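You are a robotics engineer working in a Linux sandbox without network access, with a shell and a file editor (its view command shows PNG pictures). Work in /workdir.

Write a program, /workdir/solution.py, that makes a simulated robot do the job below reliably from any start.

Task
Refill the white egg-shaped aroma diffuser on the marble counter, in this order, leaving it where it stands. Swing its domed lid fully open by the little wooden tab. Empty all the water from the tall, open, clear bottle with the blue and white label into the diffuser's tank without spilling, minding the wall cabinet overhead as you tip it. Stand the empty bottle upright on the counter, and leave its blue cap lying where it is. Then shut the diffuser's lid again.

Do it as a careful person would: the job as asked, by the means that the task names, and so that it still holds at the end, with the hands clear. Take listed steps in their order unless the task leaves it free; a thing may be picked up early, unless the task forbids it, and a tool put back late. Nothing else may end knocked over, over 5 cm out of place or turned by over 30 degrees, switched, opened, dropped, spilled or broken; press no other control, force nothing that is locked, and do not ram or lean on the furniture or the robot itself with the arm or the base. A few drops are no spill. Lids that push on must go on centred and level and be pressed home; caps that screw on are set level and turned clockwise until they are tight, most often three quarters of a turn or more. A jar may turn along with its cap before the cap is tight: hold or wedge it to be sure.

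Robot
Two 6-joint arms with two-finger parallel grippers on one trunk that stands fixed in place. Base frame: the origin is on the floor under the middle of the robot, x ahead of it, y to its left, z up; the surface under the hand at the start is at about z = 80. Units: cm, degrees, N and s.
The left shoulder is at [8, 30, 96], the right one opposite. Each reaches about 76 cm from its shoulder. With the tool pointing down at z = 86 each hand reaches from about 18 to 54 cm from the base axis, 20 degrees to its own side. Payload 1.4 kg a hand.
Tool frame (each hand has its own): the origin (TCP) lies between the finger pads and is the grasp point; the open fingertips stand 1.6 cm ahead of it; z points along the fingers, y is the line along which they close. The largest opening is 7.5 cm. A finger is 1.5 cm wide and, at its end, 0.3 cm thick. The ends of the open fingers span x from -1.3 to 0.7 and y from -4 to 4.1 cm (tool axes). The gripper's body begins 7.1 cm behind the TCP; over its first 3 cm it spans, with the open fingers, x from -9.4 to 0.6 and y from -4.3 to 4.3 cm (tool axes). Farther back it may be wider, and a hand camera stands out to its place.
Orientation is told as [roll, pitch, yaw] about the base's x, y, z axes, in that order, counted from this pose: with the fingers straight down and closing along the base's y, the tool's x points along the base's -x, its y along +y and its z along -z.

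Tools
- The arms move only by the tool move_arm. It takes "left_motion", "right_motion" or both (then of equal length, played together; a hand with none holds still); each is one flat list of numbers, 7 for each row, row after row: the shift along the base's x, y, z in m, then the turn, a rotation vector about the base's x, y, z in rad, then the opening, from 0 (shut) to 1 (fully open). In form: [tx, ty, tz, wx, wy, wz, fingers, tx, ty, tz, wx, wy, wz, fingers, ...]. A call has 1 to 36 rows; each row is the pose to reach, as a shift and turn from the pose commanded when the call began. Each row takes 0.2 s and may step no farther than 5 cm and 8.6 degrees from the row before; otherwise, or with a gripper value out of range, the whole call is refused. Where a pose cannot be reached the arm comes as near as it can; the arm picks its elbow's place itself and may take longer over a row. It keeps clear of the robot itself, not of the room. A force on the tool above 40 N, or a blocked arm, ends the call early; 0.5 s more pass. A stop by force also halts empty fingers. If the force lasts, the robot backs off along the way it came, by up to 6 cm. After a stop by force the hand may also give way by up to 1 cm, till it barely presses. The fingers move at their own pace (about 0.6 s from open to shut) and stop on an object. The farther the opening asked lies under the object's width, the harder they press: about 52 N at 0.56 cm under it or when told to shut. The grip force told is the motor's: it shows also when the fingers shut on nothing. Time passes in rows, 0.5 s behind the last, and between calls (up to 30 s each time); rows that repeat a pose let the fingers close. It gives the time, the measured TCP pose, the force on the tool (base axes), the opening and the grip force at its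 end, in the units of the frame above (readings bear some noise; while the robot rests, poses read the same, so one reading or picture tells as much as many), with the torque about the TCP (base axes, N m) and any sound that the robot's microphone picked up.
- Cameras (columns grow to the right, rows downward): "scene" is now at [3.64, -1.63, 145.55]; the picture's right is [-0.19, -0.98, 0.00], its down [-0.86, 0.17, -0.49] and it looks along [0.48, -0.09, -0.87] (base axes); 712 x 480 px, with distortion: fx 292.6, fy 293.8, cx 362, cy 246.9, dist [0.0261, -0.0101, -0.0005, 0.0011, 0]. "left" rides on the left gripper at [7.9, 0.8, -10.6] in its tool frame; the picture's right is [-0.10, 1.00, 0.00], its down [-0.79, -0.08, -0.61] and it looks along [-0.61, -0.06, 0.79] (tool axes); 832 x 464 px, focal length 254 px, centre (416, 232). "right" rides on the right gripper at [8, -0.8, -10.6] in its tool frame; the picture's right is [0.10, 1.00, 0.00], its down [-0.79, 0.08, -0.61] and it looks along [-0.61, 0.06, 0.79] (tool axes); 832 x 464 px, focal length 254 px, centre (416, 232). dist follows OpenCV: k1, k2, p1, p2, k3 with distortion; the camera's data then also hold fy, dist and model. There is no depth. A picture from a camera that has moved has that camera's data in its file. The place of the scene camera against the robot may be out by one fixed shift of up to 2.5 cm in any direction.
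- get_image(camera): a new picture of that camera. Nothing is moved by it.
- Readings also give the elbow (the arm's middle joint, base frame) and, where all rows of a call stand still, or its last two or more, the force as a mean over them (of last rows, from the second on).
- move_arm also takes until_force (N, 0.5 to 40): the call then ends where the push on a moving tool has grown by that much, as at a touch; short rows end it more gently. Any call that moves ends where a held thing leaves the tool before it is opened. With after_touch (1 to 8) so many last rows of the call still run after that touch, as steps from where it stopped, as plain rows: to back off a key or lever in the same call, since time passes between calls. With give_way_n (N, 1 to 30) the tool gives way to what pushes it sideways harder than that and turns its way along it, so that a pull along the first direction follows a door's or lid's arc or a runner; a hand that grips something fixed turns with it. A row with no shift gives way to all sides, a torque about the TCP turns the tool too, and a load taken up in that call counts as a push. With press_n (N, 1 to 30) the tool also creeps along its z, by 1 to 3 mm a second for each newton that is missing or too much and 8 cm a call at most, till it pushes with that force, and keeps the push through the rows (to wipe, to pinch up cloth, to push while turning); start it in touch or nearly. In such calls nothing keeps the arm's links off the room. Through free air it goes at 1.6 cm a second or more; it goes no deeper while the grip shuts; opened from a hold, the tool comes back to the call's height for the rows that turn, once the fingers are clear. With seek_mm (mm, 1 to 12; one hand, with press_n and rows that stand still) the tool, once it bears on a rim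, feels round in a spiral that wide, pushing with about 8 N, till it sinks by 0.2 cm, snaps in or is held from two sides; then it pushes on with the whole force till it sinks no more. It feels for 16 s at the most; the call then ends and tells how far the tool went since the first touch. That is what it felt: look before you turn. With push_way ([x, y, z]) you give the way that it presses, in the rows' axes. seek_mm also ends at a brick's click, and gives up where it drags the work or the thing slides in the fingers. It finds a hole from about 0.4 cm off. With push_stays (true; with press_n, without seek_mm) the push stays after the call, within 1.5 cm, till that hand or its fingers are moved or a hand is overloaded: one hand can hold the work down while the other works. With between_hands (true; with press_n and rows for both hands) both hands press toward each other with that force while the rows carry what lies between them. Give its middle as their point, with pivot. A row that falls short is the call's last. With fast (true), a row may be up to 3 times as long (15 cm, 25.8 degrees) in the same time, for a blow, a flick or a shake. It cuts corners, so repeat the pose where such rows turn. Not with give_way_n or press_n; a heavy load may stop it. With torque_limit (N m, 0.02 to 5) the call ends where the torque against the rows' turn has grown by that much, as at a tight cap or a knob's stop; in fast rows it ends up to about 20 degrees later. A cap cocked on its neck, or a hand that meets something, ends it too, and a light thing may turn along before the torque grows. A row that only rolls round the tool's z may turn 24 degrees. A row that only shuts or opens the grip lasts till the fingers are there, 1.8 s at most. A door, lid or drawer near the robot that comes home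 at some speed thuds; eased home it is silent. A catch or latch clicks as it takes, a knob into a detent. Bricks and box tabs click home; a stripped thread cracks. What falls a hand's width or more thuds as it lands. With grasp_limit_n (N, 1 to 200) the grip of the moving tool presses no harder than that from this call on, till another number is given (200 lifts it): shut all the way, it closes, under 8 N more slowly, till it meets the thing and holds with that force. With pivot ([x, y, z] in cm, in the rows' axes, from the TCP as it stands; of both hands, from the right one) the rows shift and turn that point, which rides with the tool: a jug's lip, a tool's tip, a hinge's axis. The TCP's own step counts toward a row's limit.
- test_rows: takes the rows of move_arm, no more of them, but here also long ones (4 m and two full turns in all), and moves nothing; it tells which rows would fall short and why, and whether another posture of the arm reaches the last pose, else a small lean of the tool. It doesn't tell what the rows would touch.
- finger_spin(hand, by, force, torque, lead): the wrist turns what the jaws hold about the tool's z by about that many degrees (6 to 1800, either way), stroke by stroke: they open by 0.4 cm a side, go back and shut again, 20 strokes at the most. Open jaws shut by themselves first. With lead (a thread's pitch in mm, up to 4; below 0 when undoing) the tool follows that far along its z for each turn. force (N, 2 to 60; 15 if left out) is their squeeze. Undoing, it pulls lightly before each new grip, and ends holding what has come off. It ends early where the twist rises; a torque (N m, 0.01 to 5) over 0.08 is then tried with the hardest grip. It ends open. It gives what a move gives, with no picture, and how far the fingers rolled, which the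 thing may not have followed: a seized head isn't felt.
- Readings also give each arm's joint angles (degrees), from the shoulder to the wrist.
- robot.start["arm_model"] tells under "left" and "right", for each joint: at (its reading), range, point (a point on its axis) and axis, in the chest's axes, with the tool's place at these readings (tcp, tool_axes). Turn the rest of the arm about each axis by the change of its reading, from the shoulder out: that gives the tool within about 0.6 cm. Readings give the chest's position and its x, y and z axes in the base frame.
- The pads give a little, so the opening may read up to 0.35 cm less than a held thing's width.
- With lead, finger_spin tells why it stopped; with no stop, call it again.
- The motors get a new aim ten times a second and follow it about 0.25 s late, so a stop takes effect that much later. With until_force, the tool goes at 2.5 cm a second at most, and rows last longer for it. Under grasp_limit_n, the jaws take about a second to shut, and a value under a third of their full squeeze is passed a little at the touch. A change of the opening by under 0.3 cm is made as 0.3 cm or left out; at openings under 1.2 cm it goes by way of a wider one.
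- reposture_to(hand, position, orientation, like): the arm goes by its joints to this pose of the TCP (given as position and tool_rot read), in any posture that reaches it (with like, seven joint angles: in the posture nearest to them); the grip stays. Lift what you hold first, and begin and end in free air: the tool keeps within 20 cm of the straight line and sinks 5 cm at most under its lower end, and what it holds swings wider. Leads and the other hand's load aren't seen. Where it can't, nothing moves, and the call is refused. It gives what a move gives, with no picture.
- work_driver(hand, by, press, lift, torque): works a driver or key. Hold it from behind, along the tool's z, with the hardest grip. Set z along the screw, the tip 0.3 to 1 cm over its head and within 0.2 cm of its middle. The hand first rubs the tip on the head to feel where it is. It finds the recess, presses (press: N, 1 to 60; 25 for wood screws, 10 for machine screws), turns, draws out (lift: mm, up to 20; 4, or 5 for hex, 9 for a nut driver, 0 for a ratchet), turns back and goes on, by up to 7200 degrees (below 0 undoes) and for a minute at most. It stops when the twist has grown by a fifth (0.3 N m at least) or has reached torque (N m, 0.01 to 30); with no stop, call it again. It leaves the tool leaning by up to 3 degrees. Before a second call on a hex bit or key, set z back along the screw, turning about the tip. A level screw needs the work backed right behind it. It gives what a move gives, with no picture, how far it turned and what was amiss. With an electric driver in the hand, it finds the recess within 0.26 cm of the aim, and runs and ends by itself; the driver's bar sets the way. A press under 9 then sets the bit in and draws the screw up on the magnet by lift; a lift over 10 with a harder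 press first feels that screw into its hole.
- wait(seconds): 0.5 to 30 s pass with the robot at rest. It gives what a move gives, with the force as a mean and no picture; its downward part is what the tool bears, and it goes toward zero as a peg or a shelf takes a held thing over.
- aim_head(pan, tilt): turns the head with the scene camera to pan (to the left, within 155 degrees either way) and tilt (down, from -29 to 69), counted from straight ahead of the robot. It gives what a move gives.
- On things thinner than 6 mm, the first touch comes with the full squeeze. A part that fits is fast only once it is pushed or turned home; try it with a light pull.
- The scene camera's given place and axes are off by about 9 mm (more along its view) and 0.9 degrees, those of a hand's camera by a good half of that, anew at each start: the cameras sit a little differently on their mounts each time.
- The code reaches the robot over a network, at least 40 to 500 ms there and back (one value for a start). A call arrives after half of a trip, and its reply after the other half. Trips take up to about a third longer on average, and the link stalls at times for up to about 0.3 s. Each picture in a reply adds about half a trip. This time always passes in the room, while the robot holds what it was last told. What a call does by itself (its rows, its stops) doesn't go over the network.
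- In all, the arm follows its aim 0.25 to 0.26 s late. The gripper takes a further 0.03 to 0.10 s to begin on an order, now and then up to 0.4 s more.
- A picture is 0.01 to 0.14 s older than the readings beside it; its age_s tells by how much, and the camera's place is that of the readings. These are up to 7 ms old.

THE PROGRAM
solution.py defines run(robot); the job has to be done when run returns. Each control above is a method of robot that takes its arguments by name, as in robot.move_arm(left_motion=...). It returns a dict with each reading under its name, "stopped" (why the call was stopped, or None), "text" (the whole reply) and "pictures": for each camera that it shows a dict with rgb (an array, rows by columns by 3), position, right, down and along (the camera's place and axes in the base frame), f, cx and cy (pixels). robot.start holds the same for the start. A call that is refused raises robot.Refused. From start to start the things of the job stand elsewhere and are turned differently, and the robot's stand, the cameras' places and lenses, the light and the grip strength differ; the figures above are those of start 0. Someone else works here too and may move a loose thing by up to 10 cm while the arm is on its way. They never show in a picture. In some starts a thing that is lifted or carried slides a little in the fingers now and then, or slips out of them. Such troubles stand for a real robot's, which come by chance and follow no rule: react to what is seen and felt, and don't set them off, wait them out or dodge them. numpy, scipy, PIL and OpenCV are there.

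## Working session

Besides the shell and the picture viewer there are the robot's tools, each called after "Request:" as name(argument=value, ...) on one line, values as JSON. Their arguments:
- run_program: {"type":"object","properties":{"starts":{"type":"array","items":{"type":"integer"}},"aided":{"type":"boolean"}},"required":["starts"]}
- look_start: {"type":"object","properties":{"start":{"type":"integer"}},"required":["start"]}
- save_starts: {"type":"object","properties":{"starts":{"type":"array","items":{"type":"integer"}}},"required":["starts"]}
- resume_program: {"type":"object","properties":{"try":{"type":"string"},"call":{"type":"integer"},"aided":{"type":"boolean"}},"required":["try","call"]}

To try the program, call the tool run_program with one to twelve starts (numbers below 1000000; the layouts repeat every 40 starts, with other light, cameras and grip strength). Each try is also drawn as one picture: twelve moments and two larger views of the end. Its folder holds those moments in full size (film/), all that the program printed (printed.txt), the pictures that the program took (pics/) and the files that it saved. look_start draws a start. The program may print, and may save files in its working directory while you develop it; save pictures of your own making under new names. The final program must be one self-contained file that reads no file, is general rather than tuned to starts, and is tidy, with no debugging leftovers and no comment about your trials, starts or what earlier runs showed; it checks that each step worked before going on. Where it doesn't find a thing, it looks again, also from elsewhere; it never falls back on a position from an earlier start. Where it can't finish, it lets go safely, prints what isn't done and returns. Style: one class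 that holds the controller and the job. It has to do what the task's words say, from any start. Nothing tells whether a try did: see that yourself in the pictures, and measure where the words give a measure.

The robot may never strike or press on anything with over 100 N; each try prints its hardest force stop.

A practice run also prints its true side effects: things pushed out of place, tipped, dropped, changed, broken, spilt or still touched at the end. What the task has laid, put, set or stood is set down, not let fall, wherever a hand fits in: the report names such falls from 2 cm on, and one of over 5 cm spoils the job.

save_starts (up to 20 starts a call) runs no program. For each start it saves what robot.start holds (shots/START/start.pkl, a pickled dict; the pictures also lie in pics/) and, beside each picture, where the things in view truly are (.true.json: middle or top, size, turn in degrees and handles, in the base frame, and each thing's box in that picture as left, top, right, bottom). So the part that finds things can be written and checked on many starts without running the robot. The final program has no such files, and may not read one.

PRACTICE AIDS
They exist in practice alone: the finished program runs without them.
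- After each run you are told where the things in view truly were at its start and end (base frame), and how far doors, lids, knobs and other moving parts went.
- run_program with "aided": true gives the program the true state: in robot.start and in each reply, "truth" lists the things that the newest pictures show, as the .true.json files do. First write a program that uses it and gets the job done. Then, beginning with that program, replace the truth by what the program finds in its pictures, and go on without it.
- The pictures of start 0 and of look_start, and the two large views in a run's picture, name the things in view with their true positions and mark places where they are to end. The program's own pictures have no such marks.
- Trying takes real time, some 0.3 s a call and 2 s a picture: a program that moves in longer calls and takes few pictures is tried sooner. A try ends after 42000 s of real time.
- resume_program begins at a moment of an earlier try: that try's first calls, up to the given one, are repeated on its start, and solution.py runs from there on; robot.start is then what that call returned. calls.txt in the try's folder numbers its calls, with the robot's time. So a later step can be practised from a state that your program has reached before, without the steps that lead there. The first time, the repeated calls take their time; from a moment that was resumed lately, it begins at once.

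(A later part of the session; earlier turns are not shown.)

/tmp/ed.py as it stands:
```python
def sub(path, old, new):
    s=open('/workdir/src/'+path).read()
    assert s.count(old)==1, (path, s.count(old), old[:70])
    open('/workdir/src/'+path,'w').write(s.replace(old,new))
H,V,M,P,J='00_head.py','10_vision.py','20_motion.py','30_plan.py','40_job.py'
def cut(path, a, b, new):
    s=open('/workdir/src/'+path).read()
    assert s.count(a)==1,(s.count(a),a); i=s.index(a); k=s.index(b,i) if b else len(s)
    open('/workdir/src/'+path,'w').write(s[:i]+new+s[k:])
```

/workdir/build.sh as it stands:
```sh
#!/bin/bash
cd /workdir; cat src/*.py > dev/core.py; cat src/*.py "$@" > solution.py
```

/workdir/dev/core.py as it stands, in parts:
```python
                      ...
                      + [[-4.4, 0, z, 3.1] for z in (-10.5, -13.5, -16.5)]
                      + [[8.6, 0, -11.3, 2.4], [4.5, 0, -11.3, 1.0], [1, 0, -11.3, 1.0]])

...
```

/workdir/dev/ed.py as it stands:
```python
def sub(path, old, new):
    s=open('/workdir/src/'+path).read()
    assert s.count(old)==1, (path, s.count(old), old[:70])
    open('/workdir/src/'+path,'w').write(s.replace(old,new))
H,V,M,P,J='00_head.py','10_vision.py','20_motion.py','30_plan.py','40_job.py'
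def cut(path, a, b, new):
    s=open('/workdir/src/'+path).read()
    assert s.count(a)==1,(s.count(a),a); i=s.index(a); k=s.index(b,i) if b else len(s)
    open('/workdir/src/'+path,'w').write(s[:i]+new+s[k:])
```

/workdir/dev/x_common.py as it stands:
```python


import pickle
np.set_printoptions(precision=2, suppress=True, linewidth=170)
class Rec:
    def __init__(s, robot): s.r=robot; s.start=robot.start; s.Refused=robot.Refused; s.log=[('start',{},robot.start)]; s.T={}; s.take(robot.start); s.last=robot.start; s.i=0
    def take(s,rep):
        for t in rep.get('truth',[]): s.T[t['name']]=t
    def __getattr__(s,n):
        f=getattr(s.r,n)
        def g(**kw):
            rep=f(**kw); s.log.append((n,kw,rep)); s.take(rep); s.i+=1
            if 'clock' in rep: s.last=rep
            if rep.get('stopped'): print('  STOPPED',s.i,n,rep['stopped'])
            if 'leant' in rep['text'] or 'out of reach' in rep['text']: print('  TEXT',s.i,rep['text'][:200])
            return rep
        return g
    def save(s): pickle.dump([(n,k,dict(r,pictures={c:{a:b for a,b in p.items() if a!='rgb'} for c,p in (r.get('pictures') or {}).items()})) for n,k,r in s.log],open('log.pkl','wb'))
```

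```bash
cd /workdir/dev; python - <<'E'
from ed import *
sub(H,"[[8.6, 0, -11.3, 2.4], [4.5, 0, -11.3, 1.0], [1, 0, -11.3, 1.0]]","[[8.6, 0, -11.8, 2.6], [4.8, 0, -12.6, 1.8], [1.2, 0, -13, 1.8]]")
E
cd ..; ./build.sh dev/x_common.py dev/x3.py; cd dev; export OMP_NUM_THREADS=1 OPENBLAS_NUM_THREADS=1; (timeout 570 python k1.py $(seq 0 19) > /tmp/k1a.txt 2>&1 &  timeout 570 python k1.py $(seq 20 39) > /tmp/k1b.txt 2>&1; wait); cat /tmp/k1a.txt /tmp/k1b.txt
```

```text
0 r 0.5, r 3.0, p 0.6, moved 8, r 0.6 | 159s+15s clut -0.5/46 stand cnt 0.1/46 stand OK 
1 r-1 7.4, r 6.0, p 3.5, moved 4, r 0.9 | 160s+18s clut -0.6/49 pour cnt 0.1/46 stand OK 
2 r 0.7, r 3.5, p 0.7, moved 0, r 0.6 | 163s+17s BOT -0.0/34 open_/close cnt 0.1/46 stand OK 
3 r 0.5, r 3.2, p 0.4, moved 0, l 0.9 | 173s+17s cnt 0.1/46 stand OK 
4 r 1.4, r 4.0, p 1.1, moved 0, r 1.0 | 162s+15s cnt 0.1/46 stand OK 
5 r 1.8, r 4.1, p 1.8, moved 8, r 1.0 | 158s+17s clut -0.5/46 pour cnt 0.1/46 stand OK 
6 l 1.2, r 3.9, p 1.6, moved 4, r 0.7 | 159s+21s cnt 0.1/46 stand OK 
7 r 1.3, r 4.9, p 2.6, moved 9, r 1.2 | 165s+18s cnt 0.1/46 stand OK 
8 r 0.9, r 3.1, p 0.5, moved 8, r 2.5 | 170s+15s cnt 0.1/46 stand OK 
9 r 0.8, r 3.1, p 0.4, moved 0, l 2.3 | 170s+17s cnt 0.1/46 stand OK 
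10 r 1.4, r 5.5, p 2.5, moved 0, r 1.2 | 166s+15s cnt 0.1/46 stand OK 
11 r+1 2.5, r 7.0, p 4.0, moved 0, r 0.8 | 168s+19s clut -0.1/48 pour cnt 0.1/46 stand OK 
12 r 2.4, r 5.7, p 2.9, moved 3, r 0.5 | 156s+19s clut -0.4/46 pour cnt 0.1/46 stand OK 
13 r 1.3, r 3.6, p 1.0, moved 3, r-1 2.2 | 170s+17s cnt 0.1/46 stand OK 
14 r 0.6, r 3.4, p 0.4, moved 0, r 2.2 | 172s+16s cnt 0.1/46 stand OK 
15 r 1.1, r 11.1, p 1.0, moved 4, r 1.2 | 170s+18s cnt 0.1/46 stand OK 
16 r 1.5, r 5.1, p 2.2, moved 0, r 1.0 | 160s+18s clut -0.1/46 pour cnt 0.1/46 stand OK 
17 r 0.9, r 3.4, p 1.0, moved 12, r 0.7 | 159s+18s cnt 0.1/46 stand OK 
18 r 1.3, r 8.2, p 1.8, moved 7, l 1.4 | 164s+14s cnt 0.1/46 stand OK 
19 l+1 2.0, r 5.3, p 2.5, moved 0, r 0.5 | 166s+24s cnt 0.1/46 stand OK 
20 r 1.0, r 3.1, p 0.9, moved 9, l 1.3 | 160s+14s cnt 0.1/46 stand OK 
21 r 0.9, r 3.3, p 0.8, moved 9, l 1.3 | 158s+15s cnt 0.1/46 stand OK 
22 r 0.9, r 3.7, p 0.6, moved 0, r 2.0 | 166s+15s cnt 0.1/46 stand OK 
23 r 0.7, r 3.2, p 0.7, moved 12, r 0.7 | 157s+16s cnt 0.1/46 stand OK 
24 r 2.0, r 5.3, p 2.4, moved 7, r 0.8 | 157s+20s clut -1.4/46 pour cnt 0.1/46 stand OK 
25 r+1 2.4, r 5.4, p 2.6, moved 9, r 0.7 | 166s+21s BOT -0.2/34 open_/close clut 0.1/47 pour cnt 0.1/46 stand OK 
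26 r 0.4, r 2.8, p 0.4, moved 0, l 1.6 | 165s+17s cnt 0.1/46 stand OK 
27 r+1 2.5, r 6.0, p 2.9, moved 0, r 0.5 | 175s+20s cnt 0.1/46 stand OK 
28 l 1.6, r 5.7, p 2.8, moved 0, r 0.9 | 164s+15s cnt 0.1/46 stand OK 
29 r 1.6, r 4.6, p 2.1, moved 0, r 1.1 | 159s+17s clut -0.0/46 pour cnt 0.1/46 stand OK 
30 r 0.5, r 3.7, p 0.6, moved 9, r 0.6 | 161s+16s cnt 0.1/46 stand OK 
31 r 0.9, r 3.2, p 0.5, moved 3, l 1.8 | 175s+18s cnt 0.1/46 stand OK 
32 r 0.7, l 4.4, p 1.9, moved 0, r 1.9 | 161s+20s cnt 0.1/46 stand OK 
33 l+1 3.0, r 8.5, p 5.6, moved 0, r 0.7 | 166s+22s clut -0.1/48 pour cnt 0.1/46 stand OK 
34 r 1.3, r 2.9, p 0.6, moved 0, r 1.8 | 159s+16s cnt 0.1/46 stand OK 
35 r 1.0, r 3.6, p 0.8, moved 0, r 2.4 | 164s+17s cnt 0.1/46 stand OK 
36 r 1.0, r 4.0, p 0.9, moved 0, r 1.2 | 163s+16s cnt 0.1/46 stand OK 
37 r 0.8, r 3.1, p 0.5, moved 0, l 2.1 | 170s+18s cnt 0.1/46 stand OK 
38 r 2.1, r 4.5, p 1.5, moved 4, r 0.6 | 165s+20s cnt 0.1/46 stand OK 
39 r 0.8, r 3.2, p 0.9, moved 9, r 0.6 | 167s+17s clut -0.2/46 stand cnt 0.1/46 stand OK 
```

Request:
run_program(starts=[81,91,108,113,105,104,85,87,96,90,82,94], aided=true)

```text
start 81: the program ran to its end; ended at 235 s after 186 calls; force stops 0; side effects: something was spilt; picture: runs/029_start81/film.png
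truly, at the start (base frame, cm): aroma diffuser lid middle [68.7, -16.0, 92.0], turned to -0.0 degrees (shut 0.0, open 105.0); distilled water bottle middle [47.4, -13.7, 89.4], turned 29.0 degrees; aroma diffuser middle [68.6, -16.1, 85.5], turned 156.0 degrees; hair dryer middle [53.5, 36.5, 83.4], turned -99.0 degrees; distilled water bottle cap middle [28.0, -25.0, 80.8], turned 90.0 degrees; body lotion bottle middle [45.0, -51.5, 88.7], turned -100.0 degrees; hair dryer cord middle [63.2, 32.1, 82.2]; pegs drawer middle [42.0, -36.5, 63.9], slid to 0.0 (shut 0.0, open 39.0); hair spray can middle [65.0, -38.5, 89.8], turned -95.0 degrees; make-up brush middle [61.0, -47.7, 88.4], turned 85.0 degrees; straightener arm middle [40.2, 1.5, 85.1], turned to 9.0 degrees (shut 0.0, open 9.0); make-up brush middle [59.8, -51.7, 87.4], turned -169.0 degrees; hair spray can cap middle [65.0, -38.5, 100.0], turned -95.0 degrees; brush pot middle [61.0, -50.5, 84.8], turned 90.0 degrees; hair straightener middle [42.3, 1.5, 82.1], turned -90.0 degrees; face cloths drawer middle [42.0, 13.5, 63.9], slid to 0.0 (shut 0.0, open 39.0)
truly, at the end (base frame, cm): aroma diffuser lid middle [68.3, -16.6, 92.0], turned to -0.0 degrees (shut 0.0, open 105.0); distilled water bottle middle [45.4, -10.4, 89.4], turned 30.0 degrees; aroma diffuser middle [68.3, -16.7, 85.5], turned 163.0 degrees; dressing counter top [29.0, 63.5, 80.0], turned -90.0 degrees; distilled water bottle cap middle [28.0, -25.0, 80.8], turned 90.0 degrees; body lotion bottle pump middle [44.2, -51.4, 99.7], slid to -0.0 (shut 0.0, open 1.4); hair dryer middle [53.5, 36.5, 83.4], turned -99.0 degrees; body lotion bottle middle [45.0, -51.5, 88.7], turned -100.0 degrees; hair towel middle [30.2, 58.3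, 80.3], its own corners [[22.3, 68.6, 80.3], [21.7, 48.9, 80.3], [37.5, 48.2, 80.3], [38.2, 67.8, 80.3]], 100% lying open; hair dryer switch middle [55.7, 40.6, 85.1], turned to -0.0 degrees (shut 0.0, open 50.0); straightener arm middle [40.2, 1.5, 85.1], turned to 9.0 degrees (shut 0.0, open 9.0); hair spray can cap middle [65.0, -38.5, 100.0], turned -95.0 degrees; make-up brush middle [61.0, -47.7, 88.4], turned 85.0 degrees; hair straightener middle [42.3, 1.5, 82.1], turned -90.0 degrees; heat mat middle [42.0, 1.5, 80.2], turned -90.0 degrees; make-up brush middle [59.8, -51.7, 87.4], turned -169.0 degrees
truly, parts that move: aroma diffuser lid turns from 0 (shut) to 105 (open) degrees: -0 at the start, -0 to 100.6 on the way, -0 at the end; pegs drawer slides from 0 (shut) to 390 (open) mm: 0 at the start, 0 to 0 on the way, 0 at the end; straightener arm turns from 0 (shut) to 9 (open) degrees: 9 at the start, 9 to 9 on the way, 9 at the end; face cloths drawer slides from 0 (shut) to 390 (open) mm: 0 at the start, 0 to 0 on the way, 0 at the end; straightener key slides from 0 (shut) to 3 (open) mm: -0 at the start, -0 to -0 on the way, -0 at the end; body lotion bottle pump slides from 0 (shut) to 14 (open) mm: -0 at the start, -0 to -0 on the way, -0 at the end; hair dryer switch turns from 0 (shut) to 50 (open) degrees: -0 at the start, -0 to -0 on the way, -0 at the end; aroma diffuser key slides from 0 (shut) to 3 (open) mm: -0 at the start, -0 to -0 on the way, -0 at the end
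The diffuser is refilled and shut, and the bottle stands on the counter.

start 91: the program ran to its end; ended at 254 s after 192 calls; force stops 0; side effects: none; picture: runs/029_start91/film.png
truly, at the start (base frame, cm): aroma diffuser lid middle [65.9, -13.8, 92.0], turned to -0.0 degrees (shut 0.0, open 105.0); distilled water bottle middle [36.1, -1.0, 89.4], turned 8.0 degrees; aroma diffuser middle [65.8, -13.9, 85.5], turned 126.0 degrees; dressing counter top [29.0, 73.5, 80.0], turned -90.0 degrees; body lotion bottle middle [45.0, -41.5, 88.7], turned -100.0 degrees; body lotion bottle pump middle [44.2, -41.4, 99.7], slid to -0.0 (shut 0.0, open 1.4); straightener arm middle [40.2, 11.5, 85.1], turned to 9.0 degrees (shut 0.0, open 9.0); hair straightener middle [42.3, 11.5, 82.1], turned -90.0 degrees; heat mat middle [42.0, 11.5, 80.2], turned -90.0 degrees; distilled water bottle cap middle [28.0, -15.0, 80.8], turned 90.0 degrees; hair dryer middle [53.5, 46.5, 83.4], turned -99.0 degrees; make-up brush middle [59.8, -41.7, 87.4], turned -169.0 degrees; straightener key middle [53.0, 11.5, 84.1], slid to -0.0 (shut 0.0, open 0.3); brush pot middle [61.0, -40.5, 84.8], turned 90.0 degrees; pegs drawer middle [42.0, -26.5, 63.9], slid to 0.0 (shut 0.0, open 39.0); hair spray can middle [65.0, -28.5, 89.8], turned -95.0 degrees
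truly, at the end (base frame, cm): aroma diffuser lid middle [65.9, -13.8, 92.0], turned to -0.0 degrees (shut 0.0, open 105.0); distilled water bottle middle [36.7, -0.9, 89.4], turned 8.0 degrees; aroma diffuser middle [65.8, -13.9, 85.5], turned 126.0 degrees; body lotion bottle pump middle [44.2, -41.4, 99.7], slid to -0.0 (shut 0.0, open 1.4); body lotion bottle middle [45.0, -41.5, 88.7], turned -100.0 degrees; distilled water bottle cap middle [28.0, -15.0, 80.8], turned 90.0 degrees; straightener arm middle [40.2, 11.5, 85.1], turned to 9.0 degrees (shut 0.0, open 9.0); hair straightener middle [42.3, 11.5, 82.1], turned -90.0 degrees; heat mat middle [42.0, 11.5, 80.2], turned -90.0 degrees; hair dryer middle [53.5, 46.5, 83.4], turned -99.0 degrees; make-up brush middle [59.8, -41.7, 87.4], turned -169.0 degrees; make-up brush middle [61.0, -37.7, 88.4], turned 85.0 degrees; hair spray can cap middle [65.0, -28.5, 100.0], turned -95.0 degrees; straightener key middle [53.0, 11.5, 84.1], slid to -0.0 (shut 0.0, open 0.3); hair dryer switch middle [55.7, 50.6, 85.1], turned to -0.0 degrees (shut 0.0, open 50.0); brush pot middle [61.0, -40.5, 84.8], turned 90.0 degrees
truly, parts that move: aroma diffuser lid turns from 0 (shut) to 105 (open) degrees: -0 at the start, -0 to 105 on the way, -0 at the end; body lotion bottle pump slides from 0 (shut) to 14 (open) mm: -0 at the start, -0 to -0 on the way, -0 at the end; straightener arm turns from 0 (shut) to 9 (open) degrees: 9 at the start, 9 to 9 on the way, 9 at the end; straightener key slides from 0 (shut) to 3 (open) mm: -0 at the start, -0 to -0 on the way, -0 at the end; pegs drawer slides from 0 (shut) to 390 (open) mm: 0 at the start, 0 to 0 on the way, 0 at the end; face cloths drawer slides from 0 (shut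) to 390 (open) mm: 0 at the start, 0 to 0 on the way, 0 at the end; hair dryer switch turns from 0 (shut) to 50 (open) degrees: -0 at the start, -0 to -0 on the way, -0 at the end; aroma diffuser key slides from 0 (shut) to 3 (open) mm: -0 at the start, -0 to -0 on the way, -0 at the end
The diffuser is refilled and shut, and the bottle stands on the counter.

start 108: the program ran to its end; ended at 256 s after 193 calls; force stops 0; side effects: none; picture: runs/029_start108/film.png
truly, at the start (base frame, cm): aroma diffuser lid middle [66.8, -7.6, 92.0], turned to -0.0 degrees (shut 0.0, open 105.0); distilled water bottle middle [35.4, -15.4, 89.4], turned 74.0 degrees; aroma diffuser middle [66.8, -7.7, 85.5], turned 163.0 degrees; body lotion bottle middle [45.0, -41.5, 88.7], turned -100.0 degrees; body lotion bottle pump middle [44.2, -41.4, 99.7], slid to -0.0 (shut 0.0, open 1.4); straightener arm middle [40.2, 11.5, 85.1], turned to 9.0 degrees (shut 0.0, open 9.0); hair straightener middle [42.3, 11.5, 82.1], turned -90.0 degrees; heat mat middle [42.0, 11.5, 80.2], turned -90.0 degrees; distilled water bottle cap middle [28.0, -15.0, 80.8], turned 90.0 degrees; hair dryer middle [53.5, 46.5, 83.4], turned -99.0 degrees; make-up brush middle [59.8, -41.7, 87.4], turned -169.0 degrees; straightener key middle [53.0, 11.5, 84.1], slid to -0.0 (shut 0.0, open 0.3); brush pot middle [61.0, -40.5, 84.8], turned 90.0 degrees; pegs drawer middle [42.0, -26.5, 63.9], slid to 0.0 (shut 0.0, open 39.0); hair spray can middle [65.0, -28.5, 89.8], turned -95.0 degrees; face cloths drawer middle [42.0, 23.5, 63.9], slid to 0.0 (shut 0.0, open 39.0)
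truly, at the end (base frame, cm): aroma diffuser lid middle [66.8, -7.6, 92.0], turned to -0.0 degrees (shut 0.0, open 105.0); distilled water bottle middle [36.0, -14.8, 89.4], turned 74.0 degrees; aroma diffuser middle [66.8, -7.7, 85.5], turned 163.0 degrees; dressing counter top [29.0, 73.5, 80.0], turned -90.0 degrees; body lotion bottle pump middle [44.2, -41.4, 99.7], slid to -0.0 (shut 0.0, open 1.4); body lotion bottle middle [45.0, -41.5, 88.7], turned -100.0 degrees; distilled water bottle cap middle [28.0, -15.0, 80.8], turned 90.0 degrees; straightener arm middle [40.2, 11.5, 85.1], turned to 9.0 degrees (shut 0.0, open 9.0); hair straightener middle [42.3, 11.5, 82.1], turned -90.0 degrees; heat mat middle [42.0, 11.5, 80.2], turned -90.0 degrees; hair dryer middle [53.5, 46.5, 83.4], turned -99.0 degrees; make-up brush middle [59.8, -41.7, 87.4], turned -169.0 degrees; make-up brush middle [61.0, -37.7, 88.4], turned 85.0 degrees; straightener key middle [53.0, 11.5, 84.1], slid to -0.0 (shut 0.0, open 0.3); hair spray can cap middle [65.0, -28.5, 100.0], turned -95.0 degrees; hair dryer switch middle [55.7, 50.6, 85.1], turned to -0.0 degrees (shut 0.0, open 50.0)
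truly, parts that move: aroma diffuser lid turns from 0 (shut) to 105 (open) degrees: -0 at the start, -0 to 105 on the way, -0 at the end; body lotion bottle pump slides from 0 (shut) to 14 (open) mm: -0 at the start, -0 to -0 on the way, -0 at the end; straightener arm turns from 0 (shut) to 9 (open) degrees: 9 at the start, 9 to 9 on the way, 9 at the end; straightener key slides from 0 (shut) to 3 (open) mm: -0 at the start, -0 to -0 on the way, -0 at the end; pegs drawer slides from 0 (shut) to 390 (open) mm: 0 at the start, 0 to 0 on the way, 0 at the end; face cloths drawer slides from 0 (shut) to 390 (open) mm: 0 at the start, 0 to 0 on the way, 0 at the end; hair dryer switch turns from 0 (shut) to 50 (open) degrees: -0 at the start, -0 to -0 on the way, -0 at the end; aroma diffuser key slides from 0 (shut) to 3 (open) mm: -0 at the start, -0 to -0 on the way, -0 at the end
The diffuser is refilled and shut, and the bottle stands on the counter.

start 113: the program ran to its end; ended at 288 s after 186 calls; force stops 0; side effects: none; picture: runs/029_start113/film.png
truly, at the start (base frame, cm): aroma diffuser lid middle [63.5, -10.2, 92.0], turned to -0.0 degrees (shut 0.0, open 105.0); distilled water bottle middle [39.6, -14.1, 89.4], turned -131.0 degrees; aroma diffuser middle [63.4, -10.2, 85.5], turned 103.0 degrees; body lotion bottle middle [45.0, -41.5, 88.7], turned -100.0 degrees; body lotion bottle pump middle [44.2, -41.4, 99.7], slid to -0.0 (shut 0.0, open 1.4); straightener arm middle [40.2, 11.5, 85.1], turned to 9.0 degrees (shut 0.0, open 9.0); hair straightener middle [42.3, 11.5, 82.1], turned -90.0 degrees; distilled water bottle cap middle [28.0, -15.0, 80.8], turned 90.0 degrees; heat mat middle [42.0, 11.5,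 80.2], turned -90.0 degrees; hair dryer middle [53.5, 46.5, 83.4], turned -99.0 degrees; make-up brush middle [59.8, -41.7, 87.4], turned -169.0 degrees; straightener key middle [53.0, 11.5, 84.1], slid to -0.0 (shut 0.0, open 0.3); brush pot middle [61.0, -40.5, 84.8], turned 90.0 degrees; pegs drawer middle [42.0, -26.5, 63.9], slid to 0.0 (shut 0.0, open 39.0); hair spray can middle [65.0, -28.5, 89.8], turned -95.0 degrees; face cloths drawer middle [42.0, 23.5, 63.9], slid to 0.0 (shut 0.0, open 39.0)
truly, at the end (base frame, cm): aroma diffuser lid middle [63.5, -10.1, 92.0], turned to -0.0 degrees (shut 0.0, open 105.0); distilled water bottle middle [39.9, -13.2, 89.4], turned -131.0 degrees; aroma diffuser middle [63.4, -10.1, 85.5], turned 104.0 degrees; body lotion bottle pump middle [44.2, -41.4, 99.7], slid to -0.0 (shut 0.0, open 1.4); body lotion bottle middle [45.0, -41.5, 88.7], turned -100.0 degrees; distilled water bottle cap middle [28.0, -15.0, 80.8], turned 90.0 degrees; straightener arm middle [40.2, 11.5, 85.1], turned to 9.0 degrees (shut 0.0, open 9.0); hair straightener middle [42.3, 11.5, 82.1], turned -90.0 degrees; heat mat middle [42.0, 11.5, 80.2], turned -90.0 degrees; hair dryer middle [53.5, 46.5, 83.4], turned -99.0 degrees; make-up brush middle [59.8, -41.7, 87.4], turned -169.0 degrees; make-up brush middle [61.0, -37.7, 88.4], turned 85.0 degrees; straightener key middle [53.0, 11.5, 84.1], slid to -0.0 (shut 0.0, open 0.3); hair spray can cap middle [65.0, -28.5, 100.0], turned -95.0 degrees; hair dryer switch middle [55.7, 50.6, 85.1], turned to -0.0 degrees (shut 0.0, open 50.0); brush pot middle [61.0, -40.5, 84.8], turned 90.0 degrees
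truly, parts that move: aroma diffuser lid turns from 0 (shut) to 105 (open) degrees: -0 at the start, -0 to 105 on the way, -0 at the end; body lotion bottle pump slides from 0 (shut) to 14 (open) mm: -0 at the start, -0 to -0 on the way, -0 at the end; straightener arm turns from 0 (shut) to 9 (open) degrees: 9 at the start, 9 to 9 on the way, 9 at the end; straightener key slides from 0 (shut) to 3 (open) mm: -0 at the start, -0 to -0 on the way, -0 at the end; pegs drawer slides from 0 (shut) to 390 (open) mm: 0 at the start, 0 to 0 on the way, 0 at the end; face cloths drawer slides from 0 (shut) to 390 (open) mm: 0 at the start, 0 to 0 on the way, 0 at the end; hair dryer switch turns from 0 (shut) to 50 (open) degrees: -0 at the start, -0 to -0 on the way, -0 at the end
The diffuser is refilled and shut, and the bottle stands on the counter.

start 105: the program ran to its end; ended at 289 s after 177 calls; force stops 0; side effects: none; picture: runs/029_start105/film.png
truly, at the start (base frame, cm): aroma diffuser lid middle [62.2, -15.2, 92.0], turned to -0.0 degrees (shut 0.0, open 105.0); distilled water bottle middle [43.6, -14.4, 89.4], turned -162.0 degrees; aroma diffuser middle [62.1, -15.1, 85.5], turned 31.0 degrees; body lotion bottle middle [45.0, -41.5, 88.7], turned -100.0 degrees; body lotion bottle pump middle [44.2, -41.4, 99.7], slid to -0.0 (shut 0.0, open 1.4); straightener arm middle [40.2, 11.5, 85.1], turned to 9.0 degrees (shut 0.0, open 9.0); hair straightener middle [42.3, 11.5, 82.1], turned -90.0 degrees; heat mat middle [42.0, 11.5, 80.2], turned -90.0 degrees; distilled water bottle cap middle [28.0, -15.0, 80.8], turned 90.0 degrees; hair dryer middle [53.5, 46.5, 83.4], turned -99.0 degrees; make-up brush middle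 [59.8, -41.7, 87.4], turned -169.0 degrees; straightener key middle [53.0, 11.5, 84.1], slid to -0.0 (shut 0.0, open 0.3); brush pot middle [61.0, -40.5, 84.8], turned 90.0 degrees; pegs drawer middle [42.0, -26.5, 63.9], slid to 0.0 (shut 0.0, open 39.0); hair spray can middle [65.0, -28.5, 89.8], turned -95.0 degrees; face cloths drawer middle [42.0, 23.5, 63.9], slid to 0.0 (shut 0.0, open 39.0)
truly, at the end (base frame, cm): aroma diffuser lid middle [62.3, -15.2, 92.0], turned to -0.0 degrees (shut 0.0, open 105.0); distilled water bottle middle [38.3, -19.9, 89.4], turned -155.0 degrees; aroma diffuser middle [62.3, -15.1, 85.5], turned 33.0 degrees; body lotion bottle pump middle [44.2, -41.4, 99.7], slid to -0.0 (shut 0.0, open 1.4); body lotion bottle middle [45.0, -41.5, 88.7], turned -100.0 degrees; distilled water bottle cap middle [28.0, -15.0, 80.8], turned 90.0 degrees; straightener arm middle [40.2, 11.5, 85.1], turned to 9.0 degrees (shut 0.0, open 9.0); hair straightener middle [42.3, 11.5, 82.1], turned -90.0 degrees; heat mat middle [42.0, 11.5, 80.2], turned -90.0 degrees; hair dryer middle [53.5, 46.5, 83.4], turned -99.0 degrees; make-up brush middle [59.8, -41.7, 87.4], turned -169.0 degrees; make-up brush middle [61.0, -37.7, 88.4], turned 85.0 degrees; straightener key middle [53.0, 11.5, 84.1], slid to -0.0 (shut 0.0, open 0.3); hair spray can cap middle [65.0, -28.5, 100.0], turned -95.0 degrees; hair dryer switch middle [55.7, 50.6, 85.1], turned to -0.0 degrees (shut 0.0, open 50.0); brush pot middle [61.0, -40.5, 84.8], turned 90.0 degrees
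truly, parts that move: aroma diffuser lid turns from 0 (shut) to 105 (open) degrees: -0 at the start, -0 to 105 on the way, -0 at the end; body lotion bottle pump slides from 0 (shut) to 14 (open) mm: -0 at the start, -0 to -0 on the way, -0 at the end; straightener arm turns from 0 (shut) to 9 (open) degrees: 9 at the start, 9 to 9 on the way, 9 at the end; straightener key slides from 0 (shut) to 3 (open) mm: -0 at the start, -0 to -0 on the way, -0 at the end; pegs drawer slides from 0 (shut) to 390 (open) mm: 0 at the start, 0 to 0 on the way, 0 at the end; face cloths drawer slides from 0 (shut) to 390 (open) mm: 0 at the start, 0 to 0 on the way, 0 at the end; hair dryer switch turns from 0 (shut) to 50 (open) degrees: -0 at the start, -0 to -0 on the way, -0 at the end; aroma diffuser key slides from 0 (shut) to 3 (open) mm: -0 at the start, -0 to -0 on the way, -0 at the end
The diffuser is refilled and shut, and the bottle stands on the counter.

start 104: the program ran to its end; ended at 349 s after 242 calls; force stops 0; side effects: none; picture: runs/029_start104/film.png
truly, at the start (base frame, cm): aroma diffuser lid middle [64.5, -11.4, 92.0], turned to -0.0 degrees (shut 0.0, open 105.0); distilled water bottle middle [42.6, -17.9, 89.4], turned 126.0 degrees; aroma diffuser middle [64.4, -11.3, 85.5], turned 50.0 degrees; body lotion bottle middle [45.0, -46.5, 88.7], turned -100.0 degrees; distilled water bottle cap middle [28.0, -20.0, 80.8], turned 90.0 degrees; hair dryer middle [53.5, 41.5, 83.4], turned -99.0 degrees; straightener arm middle [40.2, 6.5, 85.1], turned to 9.0 degrees (shut 0.0, open 9.0); make-up brush middle [61.0, -42.7, 88.4], turned 85.0 degrees; hair straightener middle [42.3, 6.5, 82.1], turned -90.0 degrees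; pegs drawer middle [42.0, -31.5, 63.9], slid to 0.0 (shut 0.0, open 39.0); heat mat middle [42.0, 6.5, 80.2], turned -90.0 degrees; hair dryer cord middle [63.2, 37.1, 82.2]; hair spray can middle [65.0, -33.5, 89.8], turned -95.0 degrees; make-up brush middle [59.8, -46.7, 87.4], turned -169.0 degrees; brush pot middle [61.0, -45.5, 84.8], turned 90.0 degrees; straightener key middle [53.0, 6.5, 84.1], slid to -0.0 (shut 0.0, open 0.3)
truly, at the end (base frame, cm): aroma diffuser lid middle [64.3, -9.4, 92.0], turned to -0.0 degrees (shut 0.0, open 105.0); distilled water bottle middle [40.9, -23.9, 89.4], turned 117.0 degrees; aroma diffuser middle [64.2, -9.4, 85.5], turned 61.0 degrees; distilled water bottle cap middle [28.0, -20.0, 80.8], turned 90.0 degrees; body lotion bottle pump middle [44.2, -46.4, 99.7], slid to -0.0 (shut 0.0, open 1.4); straightener arm middle [40.2, 6.5, 85.1], turned to 9.0 degrees (shut 0.0, open 9.0); body lotion bottle middle [45.0, -46.5, 88.7], turned -100.0 degrees; hair straightener middle [42.3, 6.5, 82.1], turned -90.0 degrees; heat mat middle [42.0, 6.5, 80.2], turned -90.0 degrees; hair dryer middle [53.5, 41.5, 83.4], turned -99.0 degrees; hair spray can cap middle [65.0, -33.5, 100.0], turned -95.0 degrees; straightener key middle [53.0, 6.5, 84.1], slid to -0.0 (shut 0.0, open 0.3); hair dryer switch middle [55.7, 45.6, 85.1], turned to -0.0 degrees (shut 0.0, open 50.0); make-up brush middle [61.0, -42.7, 88.4], turned 85.0 degrees; make-up brush middle [59.8, -46.7, 87.4], turned -169.0 degrees; hair spray can middle [65.0, -33.5, 89.8], turned -95.0 degrees
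truly, parts that move: aroma diffuser lid turns from 0 (shut) to 105 (open) degrees: -0 at the start, -0 to 105 on the way, -0 at the end; straightener arm turns from 0 (shut) to 9 (open) degrees: 9 at the start, 9 to 9 on the way, 9 at the end; pegs drawer slides from 0 (shut) to 390 (open) mm: 0 at the start, 0 to 0 on the way, 0 at the end; straightener key slides from 0 (shut) to 3 (open) mm: -0 at the start, -0 to -0 on the way, -0 at the end; hair dryer switch turns from 0 (shut) to 50 (open) degrees: -0 at the start, -0 to -0 on the way, -0 at the end; face cloths drawer slides from 0 (shut) to 390 (open) mm: 0 at the start, 0 to 0 on the way, 0 at the end; body lotion bottle pump slides from 0 (shut) to 14 (open) mm: -0 at the start, -0 to -0 on the way, -0 at the end; aroma diffuser key slides from 0 (shut) to 3 (open) mm: -0 at the start, -0 to -0 on the way, -0 at the end
Setback: the right arm was held back on its way.
The diffuser is refilled and shut, and the bottle stands on the counter.

start 85: the program ran to its end; ended at 224 s after 182 calls; force stops 0; side effects: none; picture: runs/029_start85/film.png
truly, at the start (base frame, cm): aroma diffuser lid middle [68.8, -10.9, 92.0], turned to -0.0 degrees (shut 0.0, open 105.0); distilled water bottle middle [52.8, -15.2, 89.4], turned 135.0 degrees; aroma diffuser middle [68.8, -10.8, 85.5], turned 22.0 degrees; distilled water bottle cap middle [33.0, -20.0, 80.8], turned 90.0 degrees; body lotion bottle middle [50.0, -46.5, 88.7], turned -100.0 degrees; hair dryer middle [58.5, 41.5, 83.4], turned -99.0 degrees; straightener arm middle [45.2, 6.5, 85.1], turned to 9.0 degrees (shut 0.0, open 9.0); pegs drawer middle [47.0, -31.5, 63.9], slid to 0.0 (shut 0.0, open 39.0); heat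 mat middle [47.0, 6.5, 80.2], turned -90.0 degrees; hair straightener middle [47.3, 6.5, 82.1], turned -90.0 degrees; face cloths drawer middle [47.0, 18.5, 63.9], slid to 0.0 (shut 0.0, open 39.0); make-up brush middle [66.0, -42.7, 88.4], turned 85.0 degrees; make-up brush middle [64.8, -46.7, 87.4], turned -169.0 degrees; straightener key middle [58.0, 6.5, 84.1], slid to -0.0 (shut 0.0, open 0.3); hair dryer cord middle [68.2, 37.1, 82.2]; hair spray can middle [70.0, -33.5, 89.8], turned -95.0 degrees
truly, at the end (base frame, cm): aroma diffuser lid middle [69.3, -11.0, 92.0], turned to -0.0 degrees (shut 0.0, open 105.0); distilled water bottle middle [47.3, -21.0, 89.4], turned 135.0 degrees; aroma diffuser middle [69.2, -10.9, 85.5], turned 27.0 degrees; distilled water bottle cap middle [33.0, -20.0, 80.8], turned 90.0 degrees; body lotion bottle pump middle [49.2, -46.4, 99.7], slid to -0.0 (shut 0.0, open 1.4); body lotion bottle middle [50.0, -46.5, 88.7], turned -100.0 degrees; straightener arm middle [45.2, 6.5, 85.1], turned to 9.0 degrees (shut 0.0, open 9.0); hair dryer middle [58.5, 41.5, 83.4], turned -99.0 degrees; heat mat middle [47.0, 6.5, 80.2], turned -90.0 degrees; hair straightener middle [47.3, 6.5, 82.1], turned -90.0 degrees; hair towel middle [35.2, 63.3, 80.3], its own corners [[27.3, 73.6, 80.3], [26.7, 53.9, 80.3], [42.5, 53.2, 80.3], [43.2, 72.8, 80.3]], 100% lying open; hair dryer switch middle [60.7, 45.6, 85.1], turned to -0.0 degrees (shut 0.0, open 50.0); make-up brush middle [66.0, -42.7, 88.4], turned 85.0 degrees; make-up brush middle [64.8, -46.7, 87.4], turned -169.0 degrees; hair spray can cap middle [70.0, -33.5, 100.0], turned -95.0 degrees
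truly, parts that move: aroma diffuser lid turns from 0 (shut) to 105 (open) degrees: -0 at the start, -0 to 105 on the way, -0 at the end; straightener arm turns from 0 (shut) to 9 (open) degrees: 9 at the start, 9 to 9 on the way, 9 at the end; pegs drawer slides from 0 (shut) to 390 (open) mm: 0 at the start, 0 to 0 on the way, 0 at the end; face cloths drawer slides from 0 (shut) to 390 (open) mm: 0 at the start, 0 to 0 on the way, 0 at the end; straightener key slides from 0 (shut) to 3 (open) mm: -0 at the start, -0 to -0 on the way, -0 at the end; body lotion bottle pump slides from 0 (shut) to 14 (open) mm: -0 at the start, -0 to -0 on the way, -0 at the end; hair dryer switch turns from 0 (shut) to 50 (open) degrees: -0 at the start, -0 to -0 on the way, -0 at the end; aroma diffuser key slides from 0 (shut) to 3 (open) mm: -0 at the start, -0 to -0 on the way, -0 at the end
The diffuser is refilled and shut, and the bottle stands on the counter.

start 87: the program ran to its end; ended at 242 s after 180 calls; force stops 0; side effects: none; picture: runs/029_start87/film.png
truly, at the start (base frame, cm): aroma diffuser lid middle [67.6, -10.1, 92.0], turned to -0.0 degrees (shut 0.0, open 105.0); distilled water bottle middle [47.9, 0.1, 89.4], turned 67.0 degrees; aroma diffuser middle [67.6, -10.0, 85.5], turned -6.0 degrees; body lotion bottle middle [45.0, -41.5, 88.7], turned -100.0 degrees; body lotion bottle pump middle [44.2, -41.4, 99.7], slid to -0.0 (shut 0.0, open 1.4); straightener arm middle [40.2, 11.5, 85.1], turned to 9.0 degrees (shut 0.0, open 9.0); hair straightener middle [42.3, 11.5, 82.1], turned -90.0 degrees; distilled water bottle cap middle [28.0, -15.0, 80.8], turned 90.0 degrees; heat mat middle [42.0, 11.5, 80.2],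 turned -90.0 degrees; hair dryer middle [53.5, 46.5, 83.4], turned -99.0 degrees; make-up brush middle [61.0, -37.7, 88.4], turned 85.0 degrees; make-up brush middle [59.8, -41.7, 87.4], turned -169.0 degrees; straightener key middle [53.0, 11.5, 84.1], slid to -0.0 (shut 0.0, open 0.3); brush pot middle [61.0, -40.5, 84.8], turned 90.0 degrees; pegs drawer middle [42.0, -26.5, 63.9], slid to 0.0 (shut 0.0, open 39.0); hair spray can middle [65.0, -28.5, 89.8], turned -95.0 degrees
truly, at the end (base frame, cm): aroma diffuser lid middle [67.8, -10.1, 92.0], turned to -0.0 degrees (shut 0.0, open 105.0); distilled water bottle middle [40.0, 1.2, 89.4], turned 118.0 degrees; aroma diffuser middle [67.8, -10.0, 85.5], turned -4.0 degrees; dressing counter top [29.0, 73.5, 80.0], turned -90.0 degrees; body lotion bottle pump middle [44.2, -41.4, 99.7], slid to -0.0 (shut 0.0, open 1.4); body lotion bottle middle [45.0, -41.5, 88.7], turned -100.0 degrees; distilled water bottle cap middle [28.0, -15.0, 80.8], turned 90.0 degrees; straightener arm middle [40.2, 11.5, 85.1], turned to 9.0 degrees (shut 0.0, open 9.0); hair straightener middle [42.3, 11.5, 82.1], turned -90.0 degrees; heat mat middle [42.0, 11.5, 80.2], turned -90.0 degrees; hair dryer middle [53.5, 46.5, 83.4], turned -99.0 degrees; make-up brush middle [59.8, -41.7, 87.4], turned -169.0 degrees; make-up brush middle [61.0, -37.7, 88.4], turned 85.0 degrees; straightener key middle [53.0, 11.5, 84.1], slid to -0.0 (shut 0.0, open 0.3); hair spray can cap middle [65.0, -28.5, 100.0], turned -95.0 degrees; hair dryer switch middle [55.7, 50.6, 85.1], turned to -0.0 degrees (shut 0.0, open 50.0)
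truly, parts that move: aroma diffuser lid turns from 0 (shut) to 105 (open) degrees: -0 at the start, -0 to 105 on the way, -0 at the end; body lotion bottle pump slides from 0 (shut) to 14 (open) mm: -0 at the start, -0 to -0 on the way, -0 at the end; straightener arm turns from 0 (shut) to 9 (open) degrees: 9 at the start, 9 to 9 on the way, 9 at the end; straightener key slides from 0 (shut) to 3 (open) mm: -0 at the start, -0 to -0 on the way, -0 at the end; pegs drawer slides from 0 (shut) to 390 (open) mm: 0 at the start, 0 to 0 on the way, 0 at the end; face cloths drawer slides from 0 (shut) to 390 (open) mm: 0 at the start, 0 to 0 on the way, 0 at the end; hair dryer switch turns from 0 (shut) to 50 (open) degrees: -0 at the start, -0 to -0 on the way, -0 at the end; aroma diffuser key slides from 0 (shut) to 3 (open) mm: -0 at the start, -0 to -0 on the way, -0 at the end
The diffuser is refilled and shut, and the bottle stands on the counter.

start 96: the program ran to its end; ended at 237 s after 187 calls; force stops 0; side effects: none; picture: runs/029_start96/film.png
truly, at the start (base frame, cm): aroma diffuser lid middle [67.3, -13.7, 92.0], turned to -0.0 degrees (shut 0.0, open 105.0); distilled water bottle middle [35.9, -18.7, 89.4], turned -71.0 degrees; aroma diffuser middle [67.3, -13.6, 85.5], turned 10.0 degrees; body lotion bottle middle [45.0, -46.5, 88.7], turned -100.0 degrees; distilled water bottle cap middle [28.0, -20.0, 80.8], turned 90.0 degrees; hair dryer middle [53.5, 41.5, 83.4], turned -99.0 degrees; body lotion bottle pump middle [44.2, -46.4, 99.7], slid to -0.0 (shut 0.0, open 1.4); straightener arm middle [40.2, 6.5, 85.1], turned to 9.0 degrees (shut 0.0, open 9.0); make-up brush middle [61.0, -42.7, 88.4],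 turned 85.0 degrees; pegs drawer middle [42.0, -31.5, 63.9], slid to 0.0 (shut 0.0, open 39.0); hair straightener middle [42.3, 6.5, 82.1], turned -90.0 degrees; heat mat middle [42.0, 6.5, 80.2], turned -90.0 degrees; hair dryer cord middle [63.2, 37.1, 82.2]; make-up brush middle [59.8, -46.7, 87.4], turned -169.0 degrees; hair spray can middle [65.0, -33.5, 89.8], turned -95.0 degrees; brush pot middle [61.0, -45.5, 84.8], turned 90.0 degrees
truly, at the end (base frame, cm): aroma diffuser lid middle [67.4, -13.5, 92.0], turned to -0.0 degrees (shut 0.0, open 105.0); distilled water bottle middle [36.1, -18.0, 89.4], turned -70.0 degrees; aroma diffuser middle [67.4, -13.4, 85.5], turned 8.0 degrees; dressing counter top [29.0, 68.5, 80.0], turned -90.0 degrees; body lotion bottle pump middle [44.2, -46.4, 99.7], slid to -0.0 (shut 0.0, open 1.4); distilled water bottle cap middle [28.0, -20.0, 80.8], turned 90.0 degrees; body lotion bottle middle [45.0, -46.5, 88.7], turned -100.0 degrees; hair dryer middle [53.5, 41.5, 83.4], turned -99.0 degrees; straightener arm middle [40.2, 6.5, 85.1], turned to 9.0 degrees (shut 0.0, open 9.0); hair straightener middle [42.3, 6.5, 82.1], turned -90.0 degrees; heat mat middle [42.0, 6.5, 80.2], turned -90.0 degrees; hair dryer switch middle [55.7, 45.6, 85.1], turned to -0.0 degrees (shut 0.0, open 50.0); make-up brush middle [61.0, -42.7, 88.4], turned 85.0 degrees; hair spray can cap middle [65.0, -33.5, 100.0], turned -95.0 degrees; make-up brush middle [59.8, -46.7, 87.4], turned -169.0 degrees; hair towel middle [30.2, 63.3, 80.3], its own corners [[22.3, 73.6, 80.3], [21.7, 53.9, 80.3], [37.5, 53.2, 80.3], [38.2, 72.8, 80.3]], 100% lying open
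truly, parts that move: aroma diffuser lid turns from 0 (shut) to 105 (open) degrees: -0 at the start, -0 to 105 on the way, -0 at the end; body lotion bottle pump slides from 0 (shut) to 14 (open) mm: -0 at the start, -0 to -0 on the way, -0 at the end; straightener arm turns from 0 (shut) to 9 (open) degrees: 9 at the start, 9 to 9 on the way, 9 at the end; pegs drawer slides from 0 (shut) to 390 (open) mm: 0 at the start, 0 to 0 on the way, 0 at the end; face cloths drawer slides from 0 (shut) to 390 (open) mm: 0 at the start, 0 to 0 on the way, 0 at the end; straightener key slides from 0 (shut) to 3 (open) mm: -0 at the start, -0 to -0 on the way, -0 at the end; hair dryer switch turns from 0 (shut) to 50 (open) degrees: -0 at the start, -0 to -0 on the way, -0 at the end; aroma diffuser key slides from 0 (shut) to 3 (open) mm: -0 at the start, -0 to -0 on the way, -0 at the end
The diffuser is refilled and shut, and the bottle stands on the counter.

start 90: the program ran to its end; ended at 228 s after 181 calls; force stops 0; side effects: none; picture: runs/029_start90/film.png
truly, at the start (base frame, cm): aroma diffuser lid middle [71.2, -9.6, 92.0], turned to -0.0 degrees (shut 0.0, open 105.0); distilled water bottle middle [39.6, -4.6, 89.4], turned 91.0 degrees; aroma diffuser middle [71.2, -9.5, 85.5], turned 14.0 degrees; distilled water bottle cap middle [33.0, -20.0, 80.8], turned 90.0 degrees; body lotion bottle middle [50.0, -46.5, 88.7], turned -100.0 degrees; hair dryer middle [58.5, 41.5, 83.4], turned -99.0 degrees; straightener arm middle [45.2, 6.5, 85.1], turned to 9.0 degrees (shut 0.0, open 9.0); pegs drawer middle [47.0, -31.5, 63.9], slid to 0.0 (shut 0.0, open 39.0); heat mat middle [47.0, 6.5, 80.2], turned -90.0 degrees;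 hair straightener middle [47.3, 6.5, 82.1], turned -90.0 degrees; face cloths drawer middle [47.0, 18.5, 63.9], slid to 0.0 (shut 0.0, open 39.0); make-up brush middle [66.0, -42.7, 88.4], turned 85.0 degrees; make-up brush middle [64.8, -46.7, 87.4], turned -169.0 degrees; hair dryer cord middle [68.2, 37.1, 82.2]; straightener key middle [58.0, 6.5, 84.1], slid to -0.0 (shut 0.0, open 0.3); hair spray can middle [70.0, -33.5, 89.8], turned -95.0 degrees
truly, at the end (base frame, cm): aroma diffuser lid middle [71.5, -9.6, 92.0], turned to -0.0 degrees (shut 0.0, open 105.0); distilled water bottle middle [39.2, -3.8, 89.4], turned 84.0 degrees; aroma diffuser middle [71.5, -9.5, 85.5], turned 17.0 degrees; dressing counter top [34.0, 68.5, 80.0], turned -90.0 degrees; distilled water bottle cap middle [33.0, -20.0, 80.8], turned 90.0 degrees; body lotion bottle pump middle [49.2, -46.4, 99.7], slid to -0.0 (shut 0.0, open 1.4); body lotion bottle middle [50.0, -46.5, 88.7], turned -100.0 degrees; straightener arm middle [45.2, 6.5, 85.1], turned to 9.0 degrees (shut 0.0, open 9.0); hair dryer middle [58.5, 41.5, 83.4], turned -99.0 degrees; heat mat middle [47.0, 6.5, 80.2], turned -90.0 degrees; hair straightener middle [47.3, 6.5, 82.1], turned -90.0 degrees; hair towel middle [35.2, 63.3, 80.3], its own corners [[27.3, 73.6, 80.3], [26.7, 53.9, 80.3], [42.5, 53.2, 80.3], [43.2, 72.8, 80.3]], 100% lying open; hair dryer switch middle [60.7, 45.6, 85.1], turned to -0.0 degrees (shut 0.0, open 50.0); make-up brush middle [66.0, -42.7, 88.4], turned 85.0 degrees; make-up brush middle [64.8, -46.7, 87.4], turned -169.0 degrees; hair spray can cap middle [70.0, -33.5, 100.0], turned -95.0 degrees
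truly, parts that move: aroma diffuser lid turns from 0 (shut) to 105 (open) degrees: -0 at the start, -0 to 105 on the way, -0 at the end; straightener arm turns from 0 (shut) to 9 (open) degrees: 9 at the start, 9 to 9 on the way, 9 at the end; pegs drawer slides from 0 (shut) to 390 (open) mm: 0 at the start, 0 to 0 on the way, 0 at the end; face cloths drawer slides from 0 (shut) to 390 (open) mm: 0 at the start, 0 to 0 on the way, 0 at the end; straightener key slides from 0 (shut) to 3 (open) mm: -0 at the start, -0 to -0 on the way, -0 at the end; body lotion bottle pump slides from 0 (shut) to 14 (open) mm: -0 at the start, -0 to -0 on the way, -0 at the end; hair dryer switch turns from 0 (shut) to 50 (open) degrees: -0 at the start, -0 to -0 on the way, -0 at the end; aroma diffuser key slides from 0 (shut) to 3 (open) mm: -0 at the start, -0 to -0 on the way, -0 at the end
The diffuser is refilled and shut, and the bottle stands on the counter.

start 82: the program ran to its end; ended at 310 s after 184 calls; force stops 0; side effects: none; picture: runs/029_start82/film.png
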